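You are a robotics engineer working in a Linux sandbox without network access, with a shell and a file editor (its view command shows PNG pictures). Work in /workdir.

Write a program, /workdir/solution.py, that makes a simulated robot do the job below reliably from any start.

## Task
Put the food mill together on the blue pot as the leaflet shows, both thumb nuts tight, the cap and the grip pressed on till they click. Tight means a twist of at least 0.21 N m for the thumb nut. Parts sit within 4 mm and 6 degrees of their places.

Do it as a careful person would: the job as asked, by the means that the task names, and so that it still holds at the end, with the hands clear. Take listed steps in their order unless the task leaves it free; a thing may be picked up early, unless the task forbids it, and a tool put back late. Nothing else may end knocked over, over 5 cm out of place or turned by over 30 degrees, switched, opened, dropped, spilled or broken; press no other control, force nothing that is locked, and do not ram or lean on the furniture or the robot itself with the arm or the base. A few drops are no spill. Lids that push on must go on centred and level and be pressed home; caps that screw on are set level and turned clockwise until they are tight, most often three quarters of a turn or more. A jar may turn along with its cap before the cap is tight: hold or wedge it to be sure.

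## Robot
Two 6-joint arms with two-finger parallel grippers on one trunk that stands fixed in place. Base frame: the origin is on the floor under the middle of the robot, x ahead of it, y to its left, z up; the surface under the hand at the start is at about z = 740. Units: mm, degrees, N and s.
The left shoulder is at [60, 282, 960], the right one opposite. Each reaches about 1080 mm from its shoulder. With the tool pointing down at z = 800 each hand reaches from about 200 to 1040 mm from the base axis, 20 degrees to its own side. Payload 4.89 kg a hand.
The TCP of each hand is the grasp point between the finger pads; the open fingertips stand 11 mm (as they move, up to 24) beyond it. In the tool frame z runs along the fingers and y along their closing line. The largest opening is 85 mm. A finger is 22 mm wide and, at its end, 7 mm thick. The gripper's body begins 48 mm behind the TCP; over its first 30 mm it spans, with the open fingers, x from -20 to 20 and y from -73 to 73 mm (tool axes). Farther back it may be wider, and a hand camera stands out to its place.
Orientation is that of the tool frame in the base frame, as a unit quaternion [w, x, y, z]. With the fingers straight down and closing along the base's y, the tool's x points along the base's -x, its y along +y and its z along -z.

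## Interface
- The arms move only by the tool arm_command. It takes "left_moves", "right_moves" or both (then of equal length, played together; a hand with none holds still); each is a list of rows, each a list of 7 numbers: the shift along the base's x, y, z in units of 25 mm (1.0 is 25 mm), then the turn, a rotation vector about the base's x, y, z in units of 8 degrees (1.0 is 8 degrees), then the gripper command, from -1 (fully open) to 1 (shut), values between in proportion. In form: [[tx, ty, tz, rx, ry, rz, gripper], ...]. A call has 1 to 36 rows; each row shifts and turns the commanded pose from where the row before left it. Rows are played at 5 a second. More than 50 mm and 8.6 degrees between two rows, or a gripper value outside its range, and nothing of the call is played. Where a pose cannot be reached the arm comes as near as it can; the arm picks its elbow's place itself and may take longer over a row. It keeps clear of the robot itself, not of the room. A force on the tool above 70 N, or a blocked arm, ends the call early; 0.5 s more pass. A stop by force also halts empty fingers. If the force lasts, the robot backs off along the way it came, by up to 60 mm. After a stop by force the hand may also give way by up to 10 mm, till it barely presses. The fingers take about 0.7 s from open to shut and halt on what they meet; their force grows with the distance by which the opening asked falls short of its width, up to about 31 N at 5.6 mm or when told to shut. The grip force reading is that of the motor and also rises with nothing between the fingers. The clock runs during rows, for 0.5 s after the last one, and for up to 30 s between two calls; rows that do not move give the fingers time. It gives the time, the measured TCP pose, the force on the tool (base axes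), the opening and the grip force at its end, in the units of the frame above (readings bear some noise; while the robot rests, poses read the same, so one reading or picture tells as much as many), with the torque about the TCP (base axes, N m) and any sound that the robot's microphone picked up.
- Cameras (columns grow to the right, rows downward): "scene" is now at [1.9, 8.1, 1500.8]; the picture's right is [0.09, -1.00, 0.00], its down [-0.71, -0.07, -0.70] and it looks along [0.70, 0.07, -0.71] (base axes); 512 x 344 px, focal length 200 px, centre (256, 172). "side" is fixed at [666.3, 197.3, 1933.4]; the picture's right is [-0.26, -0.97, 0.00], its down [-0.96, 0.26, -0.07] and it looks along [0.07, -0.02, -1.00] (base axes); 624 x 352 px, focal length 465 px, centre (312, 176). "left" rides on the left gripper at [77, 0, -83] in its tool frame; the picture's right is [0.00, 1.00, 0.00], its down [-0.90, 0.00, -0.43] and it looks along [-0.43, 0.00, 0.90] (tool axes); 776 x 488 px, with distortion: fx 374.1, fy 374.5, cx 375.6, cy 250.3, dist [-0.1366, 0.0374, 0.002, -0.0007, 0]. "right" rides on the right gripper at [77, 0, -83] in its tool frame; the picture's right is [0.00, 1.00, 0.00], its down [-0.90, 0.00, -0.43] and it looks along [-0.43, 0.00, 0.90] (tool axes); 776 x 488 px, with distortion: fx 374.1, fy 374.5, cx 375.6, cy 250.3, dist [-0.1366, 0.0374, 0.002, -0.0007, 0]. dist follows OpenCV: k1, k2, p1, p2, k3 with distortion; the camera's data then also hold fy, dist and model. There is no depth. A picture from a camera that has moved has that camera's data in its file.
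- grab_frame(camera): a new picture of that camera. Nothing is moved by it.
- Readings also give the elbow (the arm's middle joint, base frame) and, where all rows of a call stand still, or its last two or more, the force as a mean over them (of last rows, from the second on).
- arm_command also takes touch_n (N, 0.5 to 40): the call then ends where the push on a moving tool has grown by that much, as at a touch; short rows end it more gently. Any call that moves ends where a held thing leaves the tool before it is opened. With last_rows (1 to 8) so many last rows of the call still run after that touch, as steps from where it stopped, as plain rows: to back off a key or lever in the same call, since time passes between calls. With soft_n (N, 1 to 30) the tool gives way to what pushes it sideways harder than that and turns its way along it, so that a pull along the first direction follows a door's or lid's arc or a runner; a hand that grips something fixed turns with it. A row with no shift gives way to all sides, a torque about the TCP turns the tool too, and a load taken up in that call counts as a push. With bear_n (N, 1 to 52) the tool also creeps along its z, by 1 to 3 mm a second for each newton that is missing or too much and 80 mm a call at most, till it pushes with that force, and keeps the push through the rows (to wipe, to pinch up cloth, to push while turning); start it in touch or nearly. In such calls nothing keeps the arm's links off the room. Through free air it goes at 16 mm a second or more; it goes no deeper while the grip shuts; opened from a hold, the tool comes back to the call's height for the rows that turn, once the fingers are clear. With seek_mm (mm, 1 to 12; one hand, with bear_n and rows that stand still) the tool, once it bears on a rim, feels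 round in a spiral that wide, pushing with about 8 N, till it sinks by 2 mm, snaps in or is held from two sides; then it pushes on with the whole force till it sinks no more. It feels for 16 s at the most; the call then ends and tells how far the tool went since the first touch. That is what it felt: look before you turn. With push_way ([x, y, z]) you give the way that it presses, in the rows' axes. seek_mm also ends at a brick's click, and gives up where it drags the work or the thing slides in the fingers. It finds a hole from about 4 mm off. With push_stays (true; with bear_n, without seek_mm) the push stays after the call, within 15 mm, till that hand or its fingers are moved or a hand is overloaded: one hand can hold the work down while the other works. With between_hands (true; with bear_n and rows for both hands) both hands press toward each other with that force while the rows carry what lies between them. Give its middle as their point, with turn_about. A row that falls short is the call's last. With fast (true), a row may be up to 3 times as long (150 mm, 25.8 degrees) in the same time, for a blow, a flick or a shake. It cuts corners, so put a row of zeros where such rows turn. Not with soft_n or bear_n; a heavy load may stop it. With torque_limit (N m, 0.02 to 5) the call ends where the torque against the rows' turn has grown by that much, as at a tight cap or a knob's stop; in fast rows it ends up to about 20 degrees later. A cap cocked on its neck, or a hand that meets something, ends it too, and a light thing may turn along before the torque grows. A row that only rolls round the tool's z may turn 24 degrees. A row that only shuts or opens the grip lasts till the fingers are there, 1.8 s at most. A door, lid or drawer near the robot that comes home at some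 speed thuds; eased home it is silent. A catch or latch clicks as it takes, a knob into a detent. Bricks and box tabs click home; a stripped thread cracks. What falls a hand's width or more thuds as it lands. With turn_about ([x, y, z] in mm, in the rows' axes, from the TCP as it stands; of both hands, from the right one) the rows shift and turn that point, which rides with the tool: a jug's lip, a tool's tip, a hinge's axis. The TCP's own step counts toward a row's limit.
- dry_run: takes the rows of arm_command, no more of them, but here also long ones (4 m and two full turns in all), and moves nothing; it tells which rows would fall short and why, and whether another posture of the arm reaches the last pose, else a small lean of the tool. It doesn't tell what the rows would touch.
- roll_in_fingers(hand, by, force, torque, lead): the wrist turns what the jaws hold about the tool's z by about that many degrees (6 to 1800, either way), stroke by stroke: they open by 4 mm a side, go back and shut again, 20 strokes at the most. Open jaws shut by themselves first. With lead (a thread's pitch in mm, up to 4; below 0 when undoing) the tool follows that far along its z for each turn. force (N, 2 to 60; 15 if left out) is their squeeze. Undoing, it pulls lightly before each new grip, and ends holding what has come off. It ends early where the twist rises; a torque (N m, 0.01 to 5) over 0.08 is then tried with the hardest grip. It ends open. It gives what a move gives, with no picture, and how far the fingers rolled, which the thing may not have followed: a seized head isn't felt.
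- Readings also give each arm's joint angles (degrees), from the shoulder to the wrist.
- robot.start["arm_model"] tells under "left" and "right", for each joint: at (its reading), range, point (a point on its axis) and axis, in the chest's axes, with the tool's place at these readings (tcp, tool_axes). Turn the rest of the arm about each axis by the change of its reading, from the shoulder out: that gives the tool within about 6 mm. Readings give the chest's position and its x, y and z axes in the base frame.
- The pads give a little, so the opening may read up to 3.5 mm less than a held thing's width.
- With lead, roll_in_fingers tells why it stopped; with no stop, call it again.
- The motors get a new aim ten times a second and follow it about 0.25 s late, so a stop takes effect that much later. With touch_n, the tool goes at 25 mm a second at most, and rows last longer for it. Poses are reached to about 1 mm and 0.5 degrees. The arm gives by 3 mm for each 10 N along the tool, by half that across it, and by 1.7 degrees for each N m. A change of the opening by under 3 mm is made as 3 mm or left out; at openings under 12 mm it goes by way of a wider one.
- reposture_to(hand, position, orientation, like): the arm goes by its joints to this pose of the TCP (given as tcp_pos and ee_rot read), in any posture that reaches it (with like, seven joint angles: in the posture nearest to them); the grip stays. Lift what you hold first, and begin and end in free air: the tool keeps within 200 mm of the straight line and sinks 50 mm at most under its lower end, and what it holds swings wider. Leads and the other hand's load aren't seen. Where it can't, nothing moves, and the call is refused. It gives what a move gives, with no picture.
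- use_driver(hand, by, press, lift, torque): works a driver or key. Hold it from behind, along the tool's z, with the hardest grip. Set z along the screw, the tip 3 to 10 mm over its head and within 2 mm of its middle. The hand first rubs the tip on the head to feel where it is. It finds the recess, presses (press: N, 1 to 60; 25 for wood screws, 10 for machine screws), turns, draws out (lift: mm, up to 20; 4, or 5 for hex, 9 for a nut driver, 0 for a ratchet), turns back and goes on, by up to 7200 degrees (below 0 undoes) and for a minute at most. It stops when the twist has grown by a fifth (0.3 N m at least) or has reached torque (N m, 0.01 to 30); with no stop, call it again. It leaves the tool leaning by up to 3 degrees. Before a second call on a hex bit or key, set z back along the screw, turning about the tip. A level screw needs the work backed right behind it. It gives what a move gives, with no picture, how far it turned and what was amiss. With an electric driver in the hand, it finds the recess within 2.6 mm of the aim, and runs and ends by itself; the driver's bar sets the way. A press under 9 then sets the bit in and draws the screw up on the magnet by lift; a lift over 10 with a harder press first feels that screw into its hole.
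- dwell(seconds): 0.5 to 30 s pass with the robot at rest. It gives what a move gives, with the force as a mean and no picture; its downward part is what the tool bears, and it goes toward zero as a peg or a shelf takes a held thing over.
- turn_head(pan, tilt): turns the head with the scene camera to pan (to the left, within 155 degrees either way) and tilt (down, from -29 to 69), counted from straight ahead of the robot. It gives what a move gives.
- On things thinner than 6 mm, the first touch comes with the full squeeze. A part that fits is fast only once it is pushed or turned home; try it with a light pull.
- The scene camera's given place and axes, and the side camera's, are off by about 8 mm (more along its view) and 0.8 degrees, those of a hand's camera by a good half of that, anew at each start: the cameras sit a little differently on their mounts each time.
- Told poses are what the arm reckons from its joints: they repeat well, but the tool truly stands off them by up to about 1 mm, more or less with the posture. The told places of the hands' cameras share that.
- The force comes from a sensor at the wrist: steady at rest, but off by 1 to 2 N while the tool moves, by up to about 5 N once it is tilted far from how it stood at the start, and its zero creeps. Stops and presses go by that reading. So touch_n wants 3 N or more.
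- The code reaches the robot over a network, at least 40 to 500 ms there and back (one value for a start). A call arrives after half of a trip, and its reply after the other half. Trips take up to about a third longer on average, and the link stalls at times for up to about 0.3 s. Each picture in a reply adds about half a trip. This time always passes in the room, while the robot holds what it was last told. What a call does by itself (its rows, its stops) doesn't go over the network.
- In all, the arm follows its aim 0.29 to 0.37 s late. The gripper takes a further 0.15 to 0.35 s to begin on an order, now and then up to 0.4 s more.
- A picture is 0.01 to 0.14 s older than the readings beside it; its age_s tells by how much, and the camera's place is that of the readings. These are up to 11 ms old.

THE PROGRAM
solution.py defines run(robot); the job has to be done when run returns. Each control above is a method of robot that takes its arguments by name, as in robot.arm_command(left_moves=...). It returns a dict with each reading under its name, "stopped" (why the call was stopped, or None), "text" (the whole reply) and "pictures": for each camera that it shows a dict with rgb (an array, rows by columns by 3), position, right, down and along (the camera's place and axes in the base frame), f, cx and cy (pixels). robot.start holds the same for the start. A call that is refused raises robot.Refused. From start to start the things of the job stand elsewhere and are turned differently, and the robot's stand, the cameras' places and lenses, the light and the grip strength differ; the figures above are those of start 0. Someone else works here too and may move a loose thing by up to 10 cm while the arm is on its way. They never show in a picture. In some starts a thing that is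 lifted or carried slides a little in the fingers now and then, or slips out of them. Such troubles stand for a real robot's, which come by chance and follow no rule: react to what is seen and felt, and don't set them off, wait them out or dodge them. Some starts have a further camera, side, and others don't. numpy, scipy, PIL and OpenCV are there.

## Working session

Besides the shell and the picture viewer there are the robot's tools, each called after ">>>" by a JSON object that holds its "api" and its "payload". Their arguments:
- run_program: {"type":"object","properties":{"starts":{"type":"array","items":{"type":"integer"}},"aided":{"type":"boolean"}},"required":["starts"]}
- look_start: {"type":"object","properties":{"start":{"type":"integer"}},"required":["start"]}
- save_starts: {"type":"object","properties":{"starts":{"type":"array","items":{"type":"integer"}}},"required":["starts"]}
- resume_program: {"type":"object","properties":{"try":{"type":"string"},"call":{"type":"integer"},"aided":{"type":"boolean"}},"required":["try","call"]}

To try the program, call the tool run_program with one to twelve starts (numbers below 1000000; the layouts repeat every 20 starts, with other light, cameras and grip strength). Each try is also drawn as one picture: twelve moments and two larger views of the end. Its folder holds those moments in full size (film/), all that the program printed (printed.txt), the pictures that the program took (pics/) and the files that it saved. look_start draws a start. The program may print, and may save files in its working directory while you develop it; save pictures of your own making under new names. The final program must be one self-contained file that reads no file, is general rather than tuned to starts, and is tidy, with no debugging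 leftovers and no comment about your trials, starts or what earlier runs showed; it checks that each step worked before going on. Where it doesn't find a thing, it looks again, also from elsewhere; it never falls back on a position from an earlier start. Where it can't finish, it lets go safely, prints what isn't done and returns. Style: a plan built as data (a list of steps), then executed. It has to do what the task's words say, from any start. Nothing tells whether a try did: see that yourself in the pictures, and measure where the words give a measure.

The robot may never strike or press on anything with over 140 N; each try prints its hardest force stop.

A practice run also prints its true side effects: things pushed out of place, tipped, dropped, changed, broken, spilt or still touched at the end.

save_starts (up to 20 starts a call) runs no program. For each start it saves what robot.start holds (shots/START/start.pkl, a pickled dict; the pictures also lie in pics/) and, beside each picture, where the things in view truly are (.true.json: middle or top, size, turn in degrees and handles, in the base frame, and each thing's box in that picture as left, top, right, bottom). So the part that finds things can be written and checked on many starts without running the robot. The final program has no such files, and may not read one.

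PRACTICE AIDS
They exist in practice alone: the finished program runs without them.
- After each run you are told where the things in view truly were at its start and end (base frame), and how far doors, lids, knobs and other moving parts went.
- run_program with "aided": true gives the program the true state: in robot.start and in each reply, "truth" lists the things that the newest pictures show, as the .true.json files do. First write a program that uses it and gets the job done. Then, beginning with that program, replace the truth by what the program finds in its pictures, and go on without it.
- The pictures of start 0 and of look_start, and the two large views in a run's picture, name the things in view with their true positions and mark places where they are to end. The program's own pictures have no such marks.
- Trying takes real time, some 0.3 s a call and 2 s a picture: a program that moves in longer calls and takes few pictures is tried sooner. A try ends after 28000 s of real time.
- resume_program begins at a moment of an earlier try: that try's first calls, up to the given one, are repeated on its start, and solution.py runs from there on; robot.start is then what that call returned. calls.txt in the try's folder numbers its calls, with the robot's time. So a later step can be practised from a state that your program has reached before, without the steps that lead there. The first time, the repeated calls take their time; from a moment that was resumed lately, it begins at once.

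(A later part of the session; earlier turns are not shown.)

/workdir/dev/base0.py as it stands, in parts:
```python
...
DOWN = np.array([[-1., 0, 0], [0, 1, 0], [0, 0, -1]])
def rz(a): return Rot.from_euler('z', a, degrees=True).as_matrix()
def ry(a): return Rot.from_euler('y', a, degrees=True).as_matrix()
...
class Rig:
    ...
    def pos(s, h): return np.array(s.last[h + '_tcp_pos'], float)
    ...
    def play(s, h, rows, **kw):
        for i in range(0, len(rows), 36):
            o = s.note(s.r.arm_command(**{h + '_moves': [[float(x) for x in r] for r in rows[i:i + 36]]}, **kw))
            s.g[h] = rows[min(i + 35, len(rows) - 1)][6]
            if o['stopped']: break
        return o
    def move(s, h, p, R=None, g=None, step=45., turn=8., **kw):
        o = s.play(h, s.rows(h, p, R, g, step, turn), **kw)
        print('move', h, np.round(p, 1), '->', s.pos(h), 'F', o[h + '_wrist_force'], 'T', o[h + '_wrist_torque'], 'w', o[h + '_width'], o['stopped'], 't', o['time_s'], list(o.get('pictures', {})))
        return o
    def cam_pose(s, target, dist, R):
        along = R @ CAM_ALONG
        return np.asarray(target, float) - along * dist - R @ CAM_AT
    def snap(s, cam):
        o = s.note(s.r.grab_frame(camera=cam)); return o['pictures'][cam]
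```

>>> {"api": "run_program", "payload": {"starts": [0], "aided": true}}

```text
start 0: the program ran to its end; ended at 20 s after 16 calls; force stops 0; side effects: none; picture: runs/002_start0/film.png
truly, at the start (base frame, mm): blue enamel pot middle [799.0, 226.0, 783.0], turned -90.0 degrees; food mill bowl middle [873.0, 611.0, 790.0], turned 29.0 degrees; sieve disc middle [830.0, -1.0, 751.0], turned -82.0 degrees; spiral sweeper middle [827.0, -183.0, 798.0], turned -63.0 degrees; coil spring middle [574.0, 88.0, 754.0], turned 18.0 degrees; white collar middle [653.0, 494.0, 746.0], turned -92.0 degrees; cross bar middle [692.0, -80.0, 748.0], turned -82.0 degrees; red crank middle [592.0, -15.0, 758.0], turned 146.0 degrees; thumb nut middle [611.0, 275.0, 748.0], turned 115.0 degrees; thumb nut middle [628.0, 337.0, 748.0], turned -24.0 degrees; wooden grip middle [576.0, -175.0, 755.0], turned 13.0 degrees; red cap middle [558.0, -102.0, 749.0], turned -36.0 degrees
truly, at the end (base frame, mm): blue enamel pot middle [799.0, 226.0, 783.0], turned -90.0 degrees; food mill bowl middle [873.0, 611.0, 790.0], turned 29.0 degrees; sieve disc middle [830.0, -1.0, 751.0], turned -82.0 degrees; spiral sweeper middle [827.0, -183.0, 798.0], turned -63.0 degrees; coil spring middle [574.0, 88.0, 754.0], turned 18.0 degrees; white collar middle [653.0, 494.0, 746.0], turned -92.0 degrees; cross bar middle [692.0, -80.0, 748.0], turned -82.0 degrees; red crank middle [592.0, -15.0, 758.0], turned 146.0 degrees; thumb nut middle [611.0, 275.0, 748.0], turned 115.0 degrees; thumb nut middle [628.0, 337.0, 748.0], turned -24.0 degrees; wooden grip middle [576.0, -175.0, 755.0], turned 13.0 degrees; red cap middle [558.0, -102.0, 749.0], turned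 -36.0 degrees; leaflet middle [1061.0, 23.0, 873.0], turned -99.0 degrees
move left [ 560  480 1100] -> [ 559.1  480.4 1099.7] F [-0.2, -0.5, -0.4] T [0.07, -0.05, -0.01] w 85.2 None t 1.8 []
move right [ 836.1   56.1 1031.6] -> [ 835.7   56.1 1031.9] F [0.3, -0.8, -0.2] T [0.1, -0.02, 0.14] w 85.2 None t 4.2 []
move right [ 997.6  142.7 1064.3] -> [ 920.6  101.4 1048.4] F [0.1, -0.7, -0.1] T [0.11, 0.0, 0.08] w 85.2 None t 6.0 []
move right [ 964.4  -74.8 1064.3] -> [ 965.3  -73.6 1065.1] F [0.3, -0.8, -0.7] T [0.12, -0.04, 0.11] w 85.2 None t 8.9 []
move right [973.9 146.3 988.3] -> [ 967.8   44.3 1021.6] F [0.2, -0.7, -0.3] T [0.09, -0.02, 0.08] w 85.2 None t 10.7 []
move right [940.6 -71.1 988.3] -> [940.4 -70.9 989.4] F [0.4, -0.3, -0.2] T [0.08, 0.01, 0.03] w 85.2 None t 12.6 []
move right [959.1 148.6 940.8] -> [952.8  86.3 953.6] F [0.2, -0.3, -0.5] T [0.05, -0.03, 0.07] w 85.2 None t 15.1 []
move right [925.8 -68.9 940.8] -> [926.  -68.9 941.2] F [0.8, -0.5, -0.3] T [0.09, 0.04, 0.06] w 85.2 None t 17.2 []
move right [ 700 -100 1050] -> [ 700.5 -100.4 1049.5] F [0.0, 0.2, -0.3] T [-0.04, 0.0, 0.03] w 85.2 None t 20.4 []
```

```bash
cd /workdir; ls -R runs/002_start0 | head -60; cat runs/002_start0/calls.txt
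```

```text
runs/002_start0:
calls.txt
film
film.png
pics
printed.txt
solution.py

runs/002_start0/film:
00_0s.png
01_0s.png
02_6s.png
03_6s.png
04_6s.png
05_13s.png
06_13s.png
07_20s.png
08_20s.png
09_20s.png
10_20s.png
11_20s.png

runs/002_start0/pics:
000_left.json
000_left.png
000_right.json
000_right.png
000_scene.json
000_scene.png
000_side.json
000_side.png
003_right.json
003_right.png
006_right.json
006_right.png
008_right.json
008_right.png
010_right.json
010_right.png
013_right.json
013_right.png
015_right.json
015_right.png
017_right.json
017_right.png
1 1.8 s arm_command
2 4.2 s arm_command
3 4.3 s grab_frame
4 6.0 s arm_command
5 6.1 s grab_frame
6 8.9 s arm_command
7 9.0 s grab_frame
8 10.7 s arm_command
9 10.8 s grab_frame
10 12.6 s arm_command
11 12.8 s grab_frame
12 15.1 s arm_command
13 15.3 s grab_frame
14 17.2 s arm_command
15 17.4 s grab_frame
16 20.4 s arm_command
```

```bash
cd /workdir; cat > dev/mont.py <<'E'
import sys
from PIL import Image, ImageDraw
import argparse
ap=argparse.ArgumentParser(); ap.add_argument('out'); ap.add_argument('files',nargs='+'); ap.add_argument('-c',type=int,default=2); ap.add_argument('-s',type=float,default=1); ap.add_argument('-r',action='store_true'); ap.add_argument('--crop',default=None)
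a=ap.parse_args()
ims=[]
for f in a.files:
    im=Image.open(f).convert('RGB')
    if a.crop: im=im.crop(tuple(map(int,a.crop.split(','))))
    if a.r: im=im.rotate(180)
    im=im.resize((int(im.width*a.s),int(im.height*a.s)),Image.LANCZOS if a.s<1 else Image.BICUBIC)
    ImageDraw.Draw(im).text((3,3),'/'.join(f.split('/')[-3:]),fill=(255,255,0))
    ims.append(im)
w=max(i.width for i in ims);h=max(i.height for i in ims)
W=Image.new('RGB',(w*a.c,h*((len(ims)+a.c-1)//a.c)))
for k,im in enumerate(ims): W.paste(im,((k%a.c)*w,(k//a.c)*h))
W.save(a.out)
E
P=runs/002_start0/pics; python3 dev/mont.py /tmp/m.png $P/003_right.png -c 1 -s 2 -r;  python3 dev/mont.py /tmp/m2.png $P/006_right.png $P/008_right.png $P/010_right.png $P/013_right.png $P/015_right.png $P/017_right.png -c 2 -s 1.2 -r
```

```text
(no output)
```

View /tmp/m2.png

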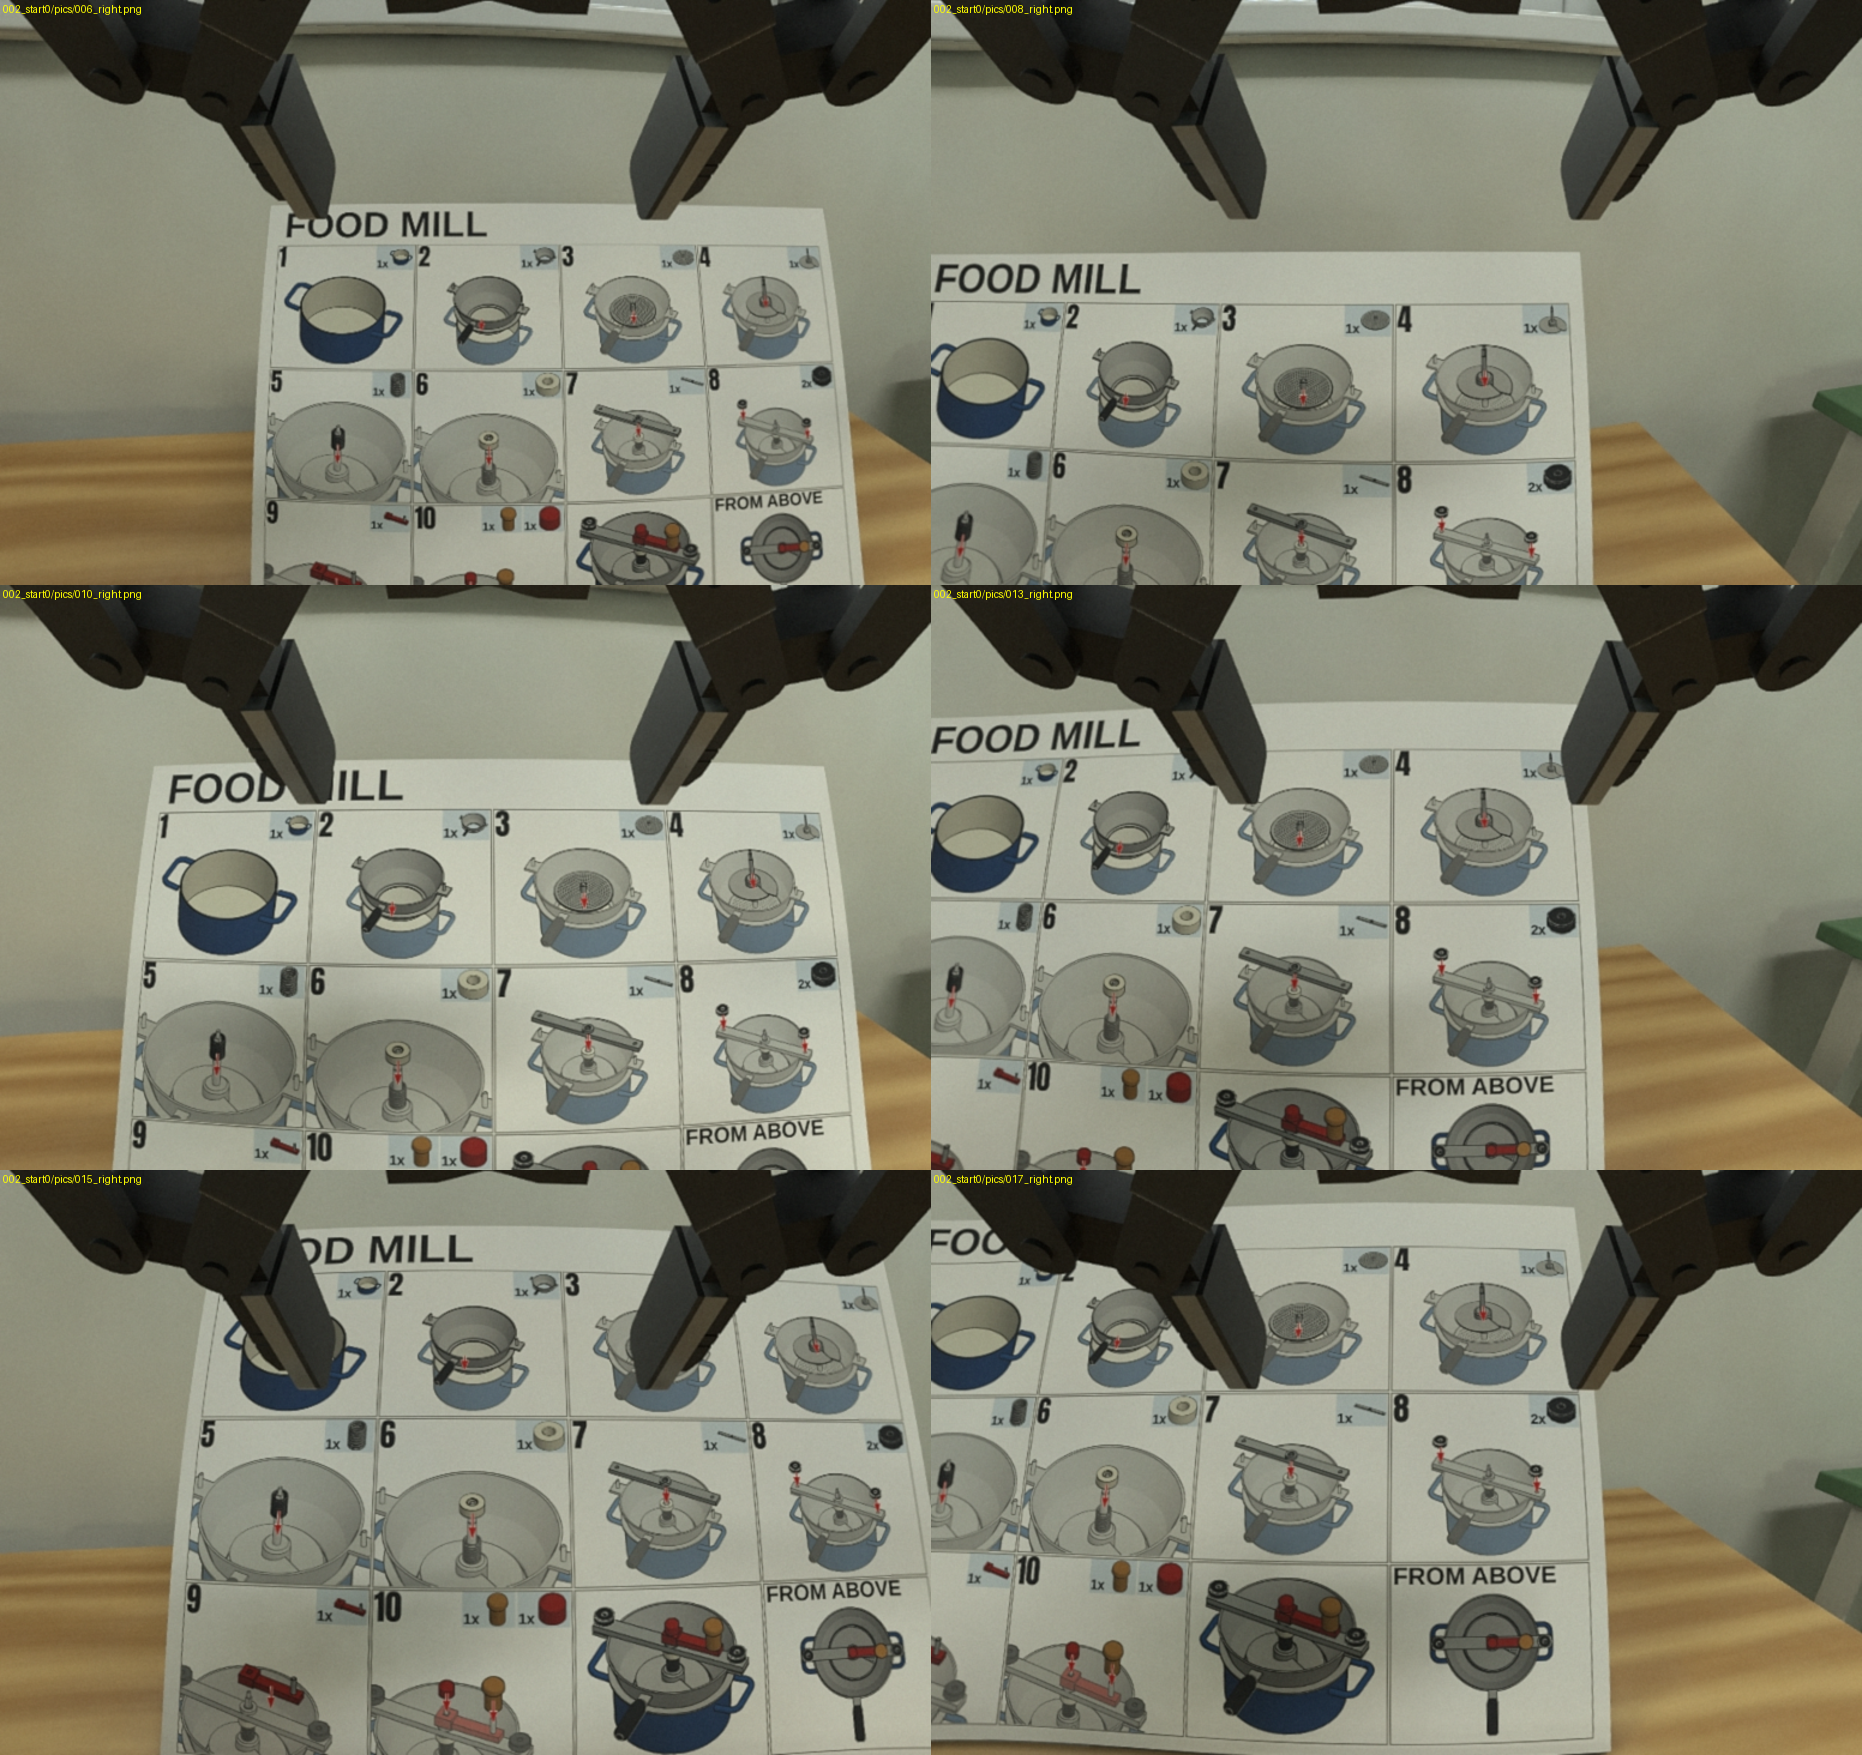

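View /workdir/runs/002_start0/film.png

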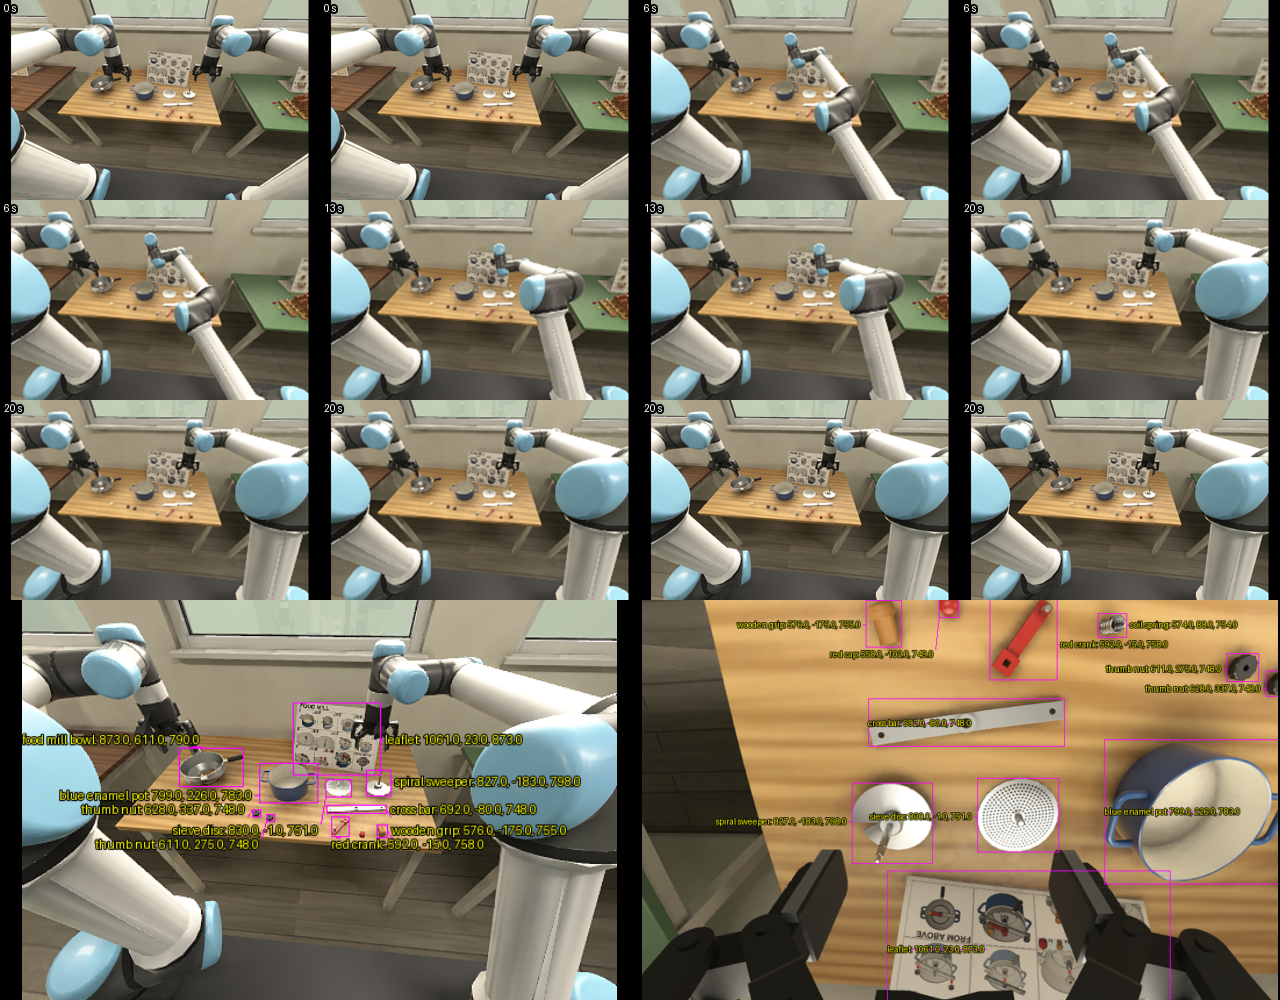

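```bash
cd /workdir; P=runs/002_start0/pics; python3 - <<'E'
from PIL import Image
P='/workdir/runs/002_start0/pics/'
a=Image.open(P+'017_right.png').rotate(180); b=Image.open(P+'015_right.png').rotate(180)
W=Image.new('RGB',(1800,1200))
W.paste(a.crop((380,60,540,190)).resize((800,650),Image.BICUBIC),(0,0))
W.paste(a.crop((210,320,560,480)).resize((1225,560),Image.BICUBIC),(0,640))
W.paste(b.crop((150,210,480,350)).resize((990,420),Image.BICUBIC),(810,0))
W.save('/tmp/m.png')
E
```

```text
(no output)
```

View /tmp/m.png

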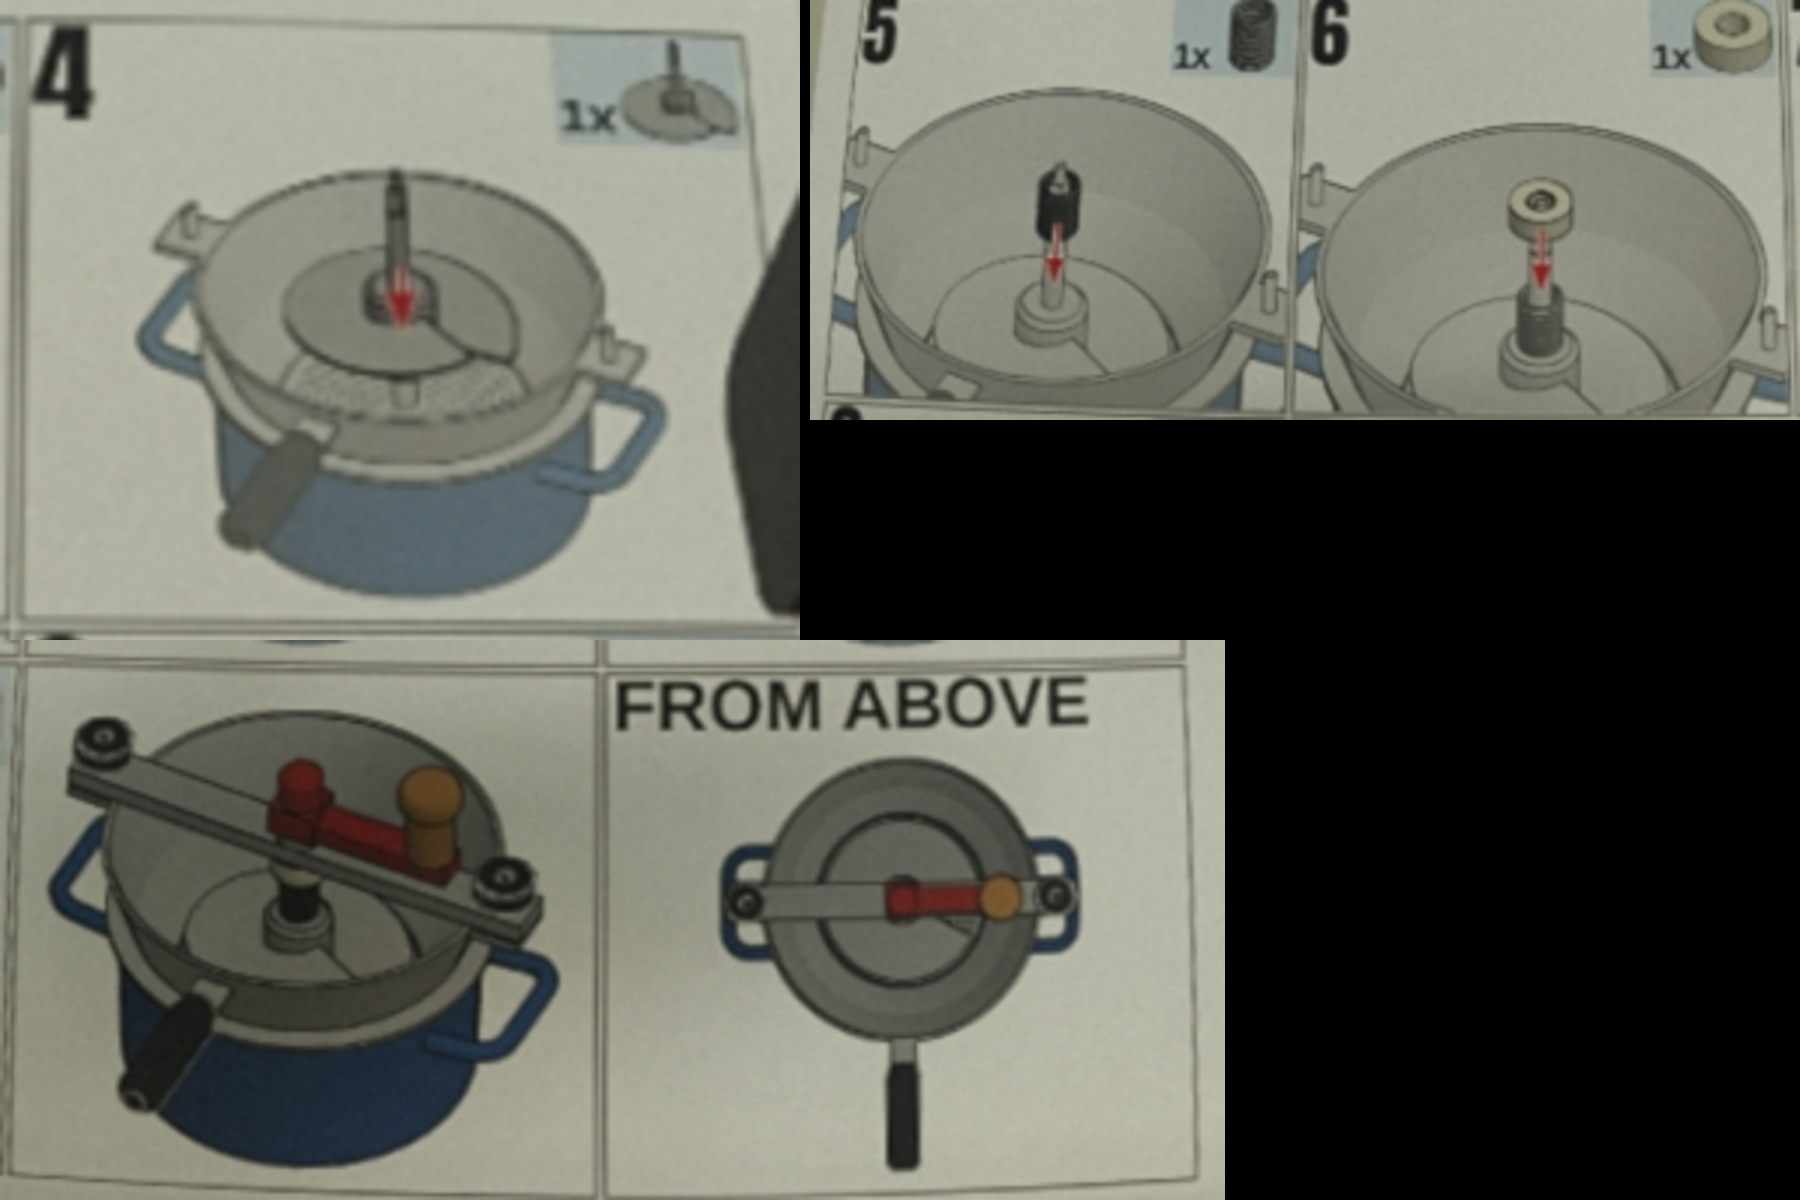

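```bash
cd /workdir; cat dev/base0.py > solution.py; cat >> solution.py <<'E'
def run(robot):
    g = Rig(robot)
    def view(h, t, d, yaw, tilt):
        R = rz(yaw) @ ry(-tilt) @ DOWN
        p = g.cam_pose(t, d, R)
        cur = g.pos(h); top = max(cur[2], p[2], 900)
        rows = g.rows(h, [cur[0], cur[1], top]); a = np.array([cur[0], cur[1], top]); b = np.array([p[0], p[1], top])
        rows += g.rows(h, b, R, p0=a); rows += g.rows(h, p, R, p0=b, R0=R)
        g.play(h, rows); g.move(h, p, R); g.snap(h); print(h, t, d, yaw, tilt)
    h = 'right'
    g.move('left', [560, 480, 1100])
    view(h, [576, -175, 755], 150, 0, 0)
    view(h, [576, -175, 755], 150, 0, 40)
    view(h, [576, -175, 755], 150, 100, 40)
    view(h, [558, -102, 750], 150, 0, 40)
    view(h, [592, -15, 755], 150, 0, -20)
    view(h, [592, -15, 755], 150, 50, 40)
    view(h, [574, 88, 755], 150, 30, 40)
    view(h, [574, 88, 755], 150, 30, -20)
    view(h, [692, -80, 750], 190, 0, -20)
    view(h, [692, -80, 750], 170, 0, 35)
    view(h, [830, -1, 750], 170, 0, -20)
    view(h, [830, -1, 750], 170, 0, 35)
    view(h, [827, -183, 840], 180, 0, 0)
    view(h, [827, -183, 840], 180, 0, -20)
    view(h, [827, -183, 820], 200, 0, 50)
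    view(h, [827, -183, 820], 200, 70, 50)
    g.move(h, g.pos(h) + [0, 0, 150]); g.move(h, [600, -400, 1050], DOWN)
    h = 'left'
    view(h, [620, 300, 750], 150, 0, 0)
    view(h, [620, 300, 750], 150, 0, 40)
    view(h, [653, 494, 750], 150, 0, 0)
    view(h, [653, 494, 750], 150, 0, 40)
    view(h, [799, 226, 825], 230, 0, 0)
    view(h, [799, 226, 810], 260, 0, 40)
    view(h, [863, 630, 825], 260, 0, 0)
    view(h, [863, 630, 825], 260, 0, -20)
    view(h, [863, 630, 810], 270, 0, 45)
    view(h, [863, 630, 810], 270, 40, 45)
    view(h, [770, 580, 830], 160, 0, 30)
    g.move(h, g.pos(h) + [0, 0, 150]); g.move(h, [600, 400, 1050], DOWN)
E
```

```text
(no output)
```

>>> {"api": "run_program", "payload": {"starts": [0], "aided": true}}

```text
start 0: the program ran to its end; ended at 126 s after 86 calls; force stops 0; side effects: none; picture: runs/003_start0/film.png
truly, at the start (base frame, mm): blue enamel pot middle [799.0, 226.0, 783.0], turned -90.0 degrees; food mill bowl middle [873.0, 611.0, 790.0], turned 29.0 degrees; sieve disc middle [830.0, -1.0, 751.0], turned -82.0 degrees; spiral sweeper middle [827.0, -183.0, 798.0], turned -63.0 degrees; coil spring middle [574.0, 88.0, 754.0], turned 18.0 degrees; white collar middle [653.0, 494.0, 746.0], turned -92.0 degrees; cross bar middle [692.0, -80.0, 748.0], turned -82.0 degrees; red crank middle [592.0, -15.0, 758.0], turned 146.0 degrees; thumb nut middle [611.0, 275.0, 748.0], turned 115.0 degrees; thumb nut middle [628.0, 337.0, 748.0], turned -24.0 degrees; wooden grip middle [576.0, -175.0, 755.0], turned 13.0 degrees; red cap middle [558.0, -102.0, 749.0], turned -36.0 degrees
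truly, at the end (base frame, mm): blue enamel pot middle [799.0, 226.0, 783.0], turned -90.0 degrees; food mill bowl middle [873.0, 611.0, 790.0], turned 29.0 degrees; sieve disc middle [830.0, -1.0, 751.0], turned -82.0 degrees; spiral sweeper middle [827.0, -183.0, 798.0], turned -63.0 degrees; coil spring middle [574.0, 88.0, 754.0], turned 18.0 degrees; white collar middle [653.0, 494.0, 746.0], turned -92.0 degrees; cross bar middle [692.0, -80.0, 748.0], turned -82.0 degrees; red crank middle [592.0, -15.0, 758.0], turned 146.0 degrees; thumb nut middle [563.0, 337.0, 748.0], turned 115.0 degrees; thumb nut middle [628.0, 337.0, 748.0], turned -24.0 degrees; wooden grip middle [576.0, -175.0, 755.0], turned 13.0 degrees; red cap middle [558.0, -102.0, 749.0], turned -36.0 degrees
0.4] T [-0.1, 0.03, 0.04] w 85.2 None t 63.0 []
right [827, -183, 840] 180 0 -20
move right [ 746.4 -183.   875.5] -> [ 747.1 -183.1  875.2] F [0.0, -0.5, -0.1] T [0.09, -0.04, 0.11] w 85.2 None t 67.2 []
right [827, -183, 820] 200 0 50
move right [ 799.4 -258.7  875.5] -> [ 799.3 -258.7  875.1] F [-0.4, 0.3, 1.4] T [-0.12, -0.01, -0.01] w 85.2 None t 71.5 []
right [827, -183, 820] 200 70 50
move right [ 799.3 -258.7 1025.1] -> [ 799.5 -258.7 1025.1] F [-0.4, 0.5, 0.6] T [-0.08, -0.01, -0.1] w 85.2 None t 73.3 []
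move right [ 600 -400 1050] -> [ 600.4 -399.  1051. ] F [0.4, 0.0, -0.1] T [0.01, 0.05, 0.01] w 85.2 None t 76.3 []
move left [632.3 300.  802.3] -> [632.6 300.1 802.2] F [-0.1, 0.0, 0.1] T [-0.01, -0.01, 0.0] w 85.2 None t 80.6 []
left [620, 300, 750] 150 0 0
move left [595.8 300.  798. ] -> [595.6 299.5 797.6] F [-2.6, -0.2, 1.5] T [-0.05, -0.1, 0.02] w 85.2 None t 84.8 []
left [620, 300, 750] 150 0 40
move left [665.3 494.  802.3] -> [665.8 494.2 802.7] F [0.0, -0.1, 0.2] T [0.01, 0.02, 0.01] w 85.2 None t 89.0 []
left [653, 494, 750] 150 0 0
move left [628.8 494.  798. ] -> [628.4 493.8 797.9] F [-2.7, -0.1, 1.6] T [-0.07, -0.09, 0.03] w 85.2 None t 93.4 []
left [653, 494, 750] 150 0 40
move left [776.8 226.  949.5] -> [776.9 226.4 950.6] F [-0.5, -0.3, -0.3] T [0.02, -0.06, 0.0] w 85.2 None t 97.8 []
left [799, 226, 825] 230 0 0
move left [674.6 226.  903.5] -> [675.4 226.6 903.5] F [-2.3, 0.0, 1.7] T [-0.07, -0.07, 0.01] w 85.2 None t 101.5 []
left [799, 226, 810] 260 0 40
move left [827.8 630.  976.5] -> [828.5 630.  977.3] F [-0.2, -0.4, 0.0] T [0.05, -0.03, -0.01] w 85.2 None t 106.0 []
left [863, 630, 825] 260 0 0
move left [881.8 630.  979.4] -> [861.4 629.  979.1] F [0.4, 0.2, -0.7] T [-0.01, 0.09, 0.01] w 85.2 None t 110.5 []
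left [863, 630, 825] 260 0 -20
move left [721.5 630.  895.6] -> [721.5 630.1 895.2] F [-2.7, -0.1, 1.7] T [-0.08, -0.08, 0.01] w 85.2 None t 114.8 []
left [863, 630, 810] 270 0 45
move left [754.6 539.1 895.6] -> [754.2 540.  895.7] F [-2.1, 0.6, 2.3] T [-0.31, 0.01, -0.18] w 85.2 None t 118.4 []
left [863, 630, 810] 270 40 45
move left [746.2 580.  887.1] -> [746.2 580.  887.3] F [-2.0, -0.2, 1.5] T [-0.01, -0.11, 0.02] w 85.2 None t 122.0 []
left [770, 580, 830] 160 0 30
move left [ 746.2  580.  1037.3] -> [ 746.   580.1 1037.2] F [-2.2, -0.1, 1.2] T [-0.05, -0.18, -0.02] w 85.2 None t 123.8 []
move left [ 600  400 1050] -> [ 600.   400.5 1049.7] F [-0.3, 0.2, -0.2] T [-0.02, -0.01, 0.0] w 85.2 None t 125.7 []
```

```bash
cd /workdir; P=runs/003_start0/pics; R=($(ls $P/*_right.png | tail -n +2)); L=($(ls $P/*_left.png | tail -n +2)); echo ${#R[@]} ${#L[@]}; python3 dev/mont.py /tmp/m.png ${R[@]:0:8} -c 4 -s 2 -r --crop 260,130,490,360;  python3 dev/mont.py /tmp/m2.png ${R[@]:8:8} -c 3 -s 1.2 -r --crop 110,20,640,440
```

```text
16 11
```

View /tmp/m.png

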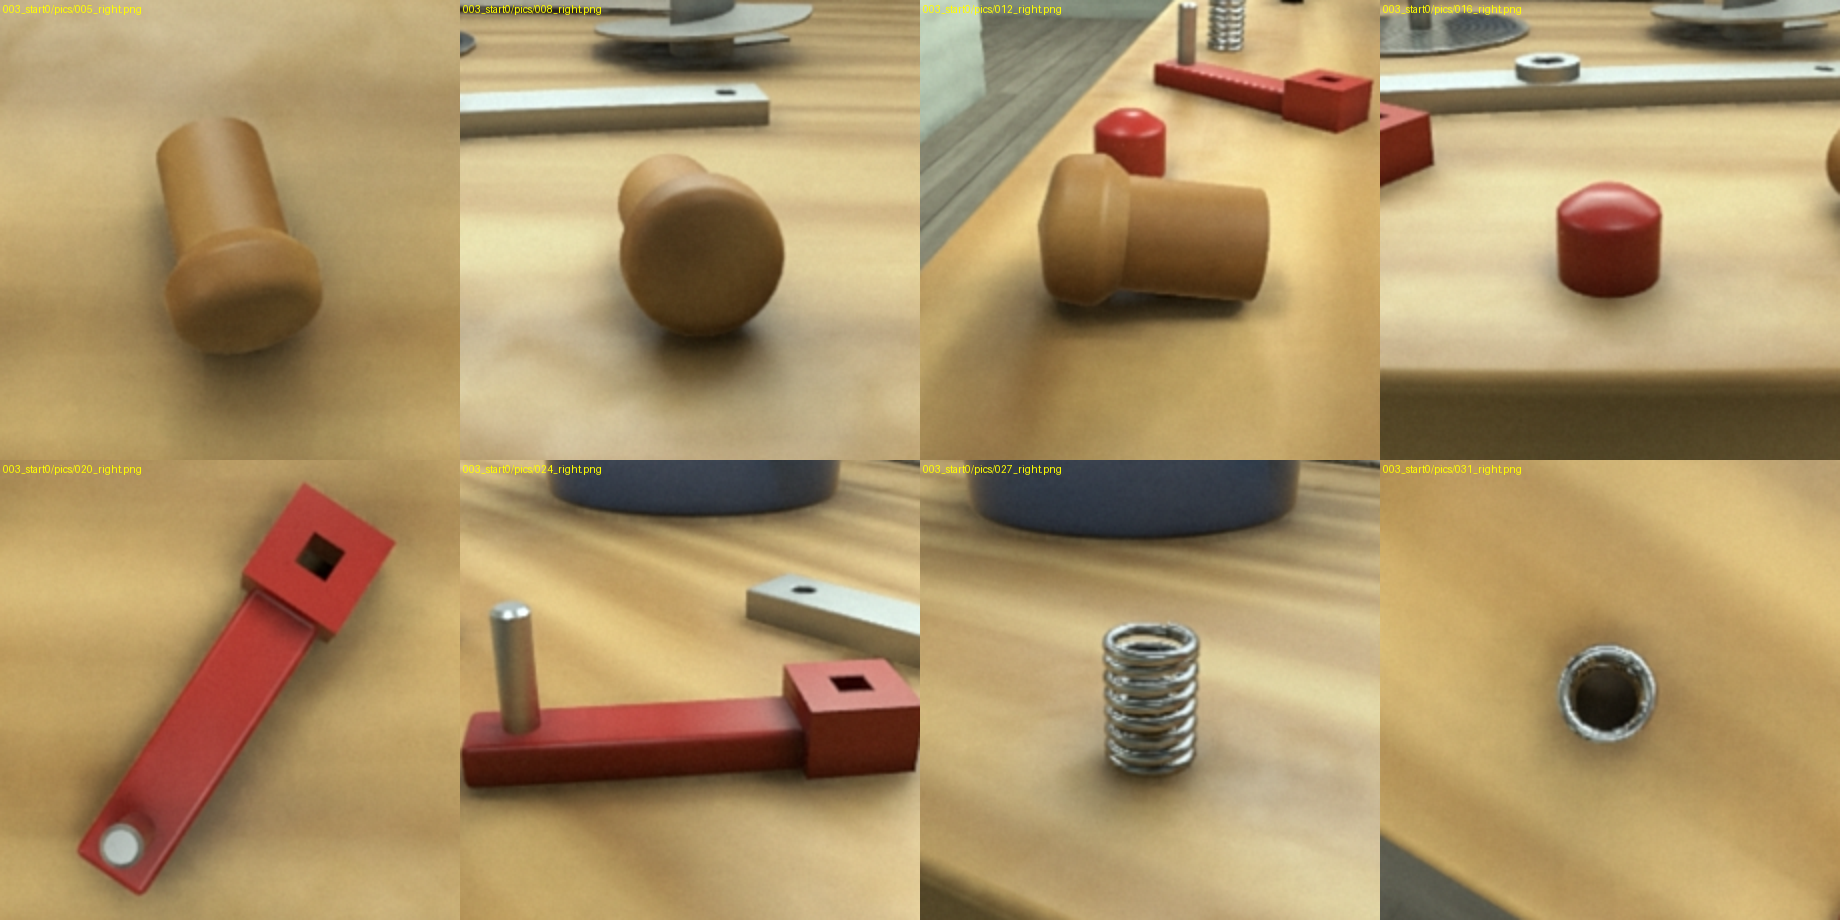

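View /tmp/m2.png

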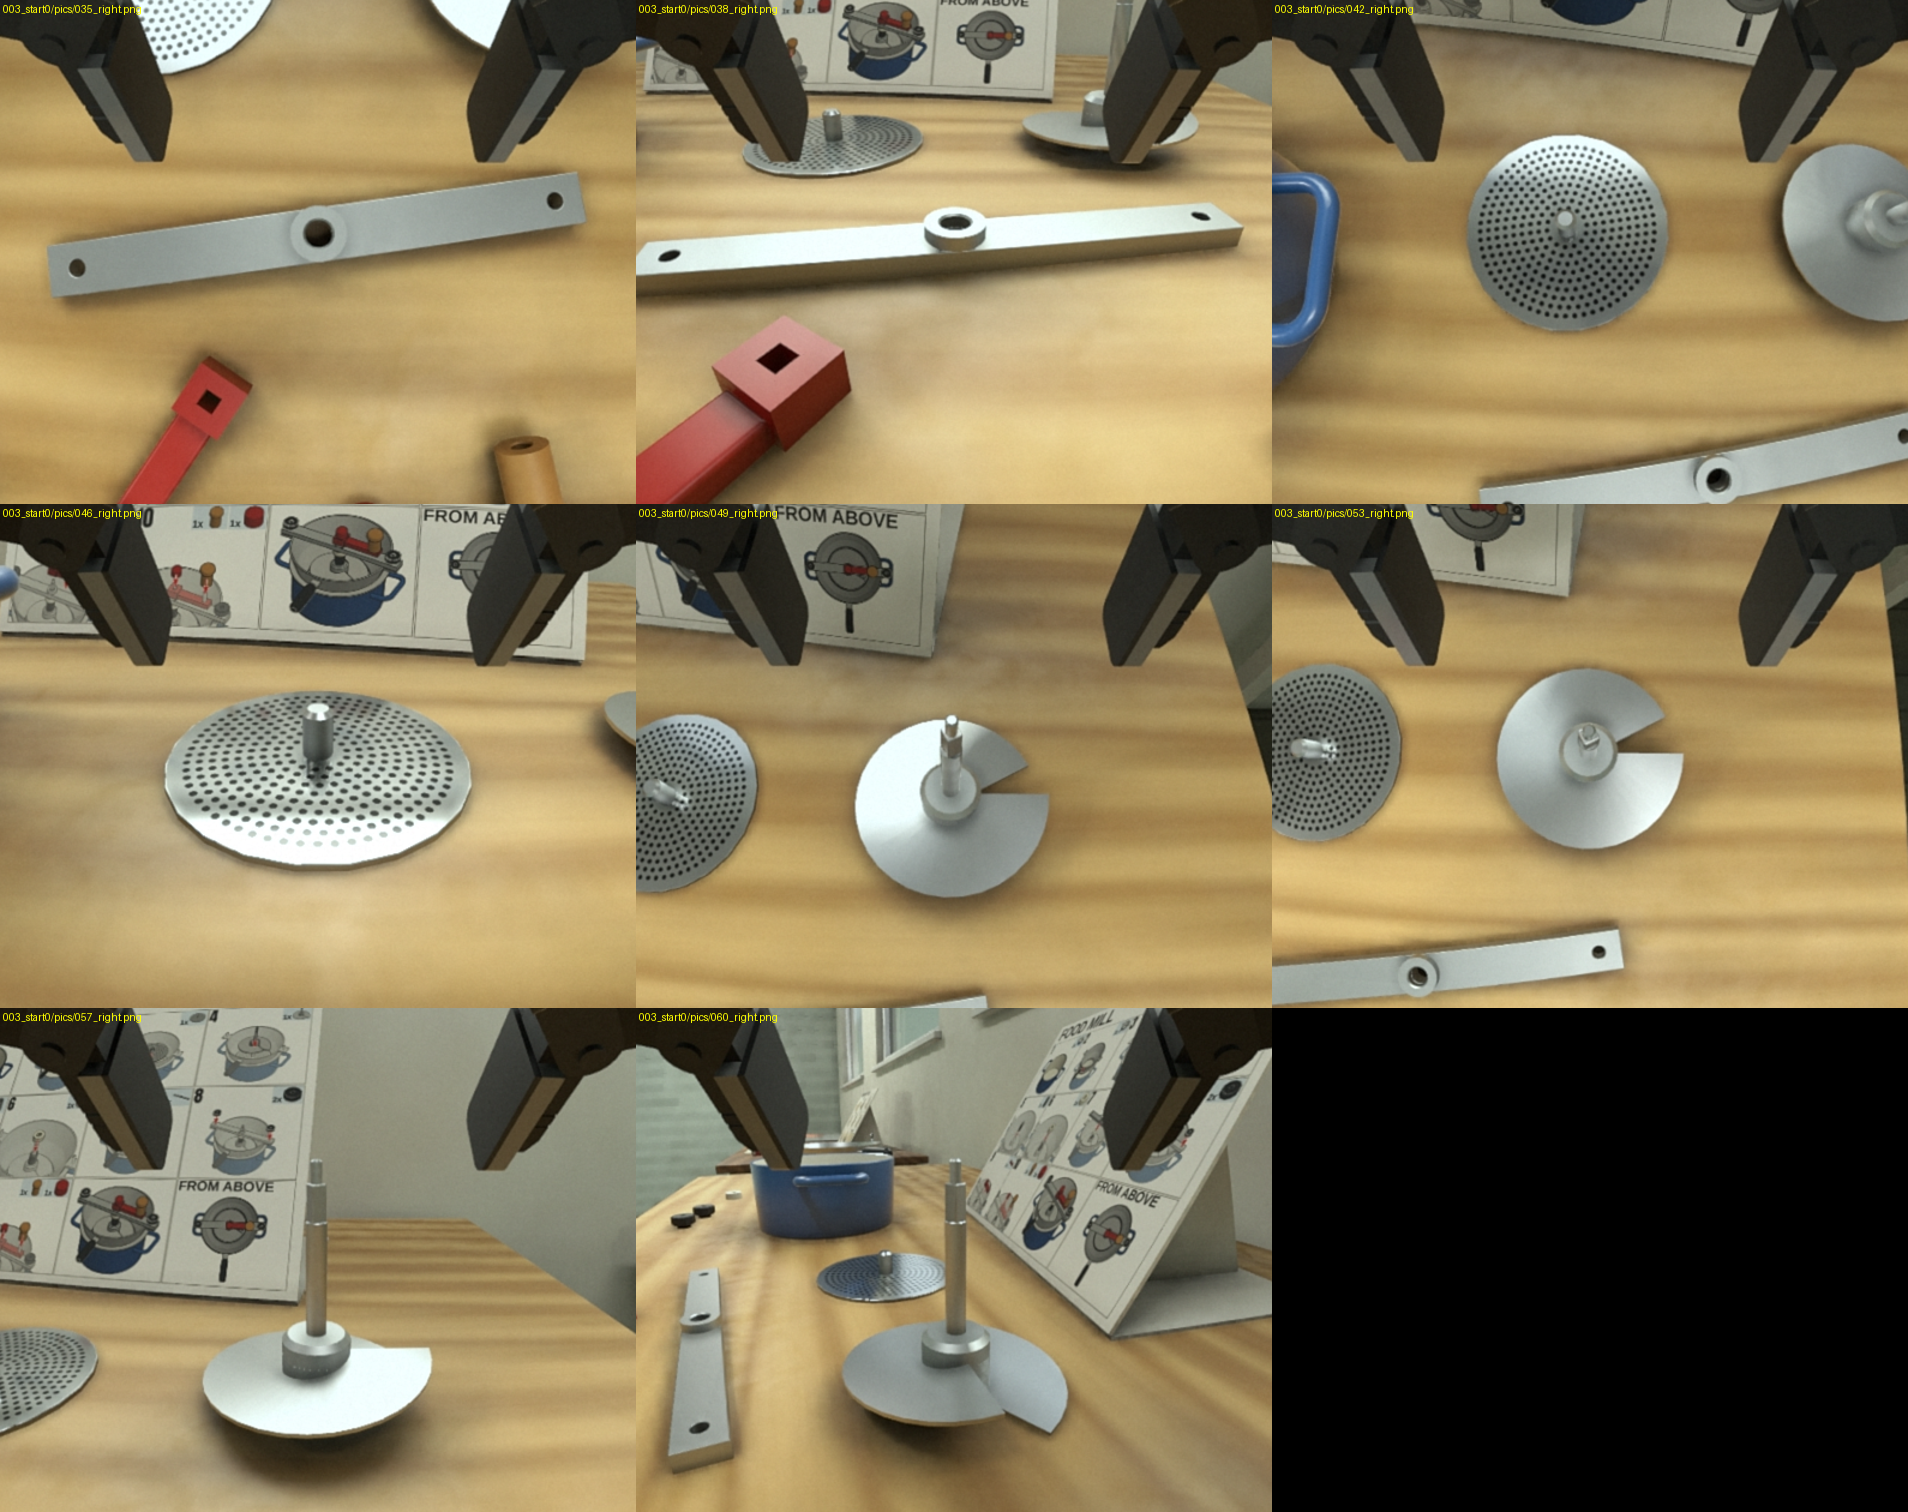

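```bash
cd /workdir; P=runs/003_start0/pics; L=($(ls $P/*_left.png | tail -n +2));  python3 dev/mont.py /tmp/m.png ${L[@]:0:4} -c 4 -s 1.7 -r --crop 240,130,520,360;  python3 dev/mont.py /tmp/m2.png ${L[@]:4:7} -c 3 -s 1.1 -r --crop 90,20,660,440
```

```text
(no output)
```

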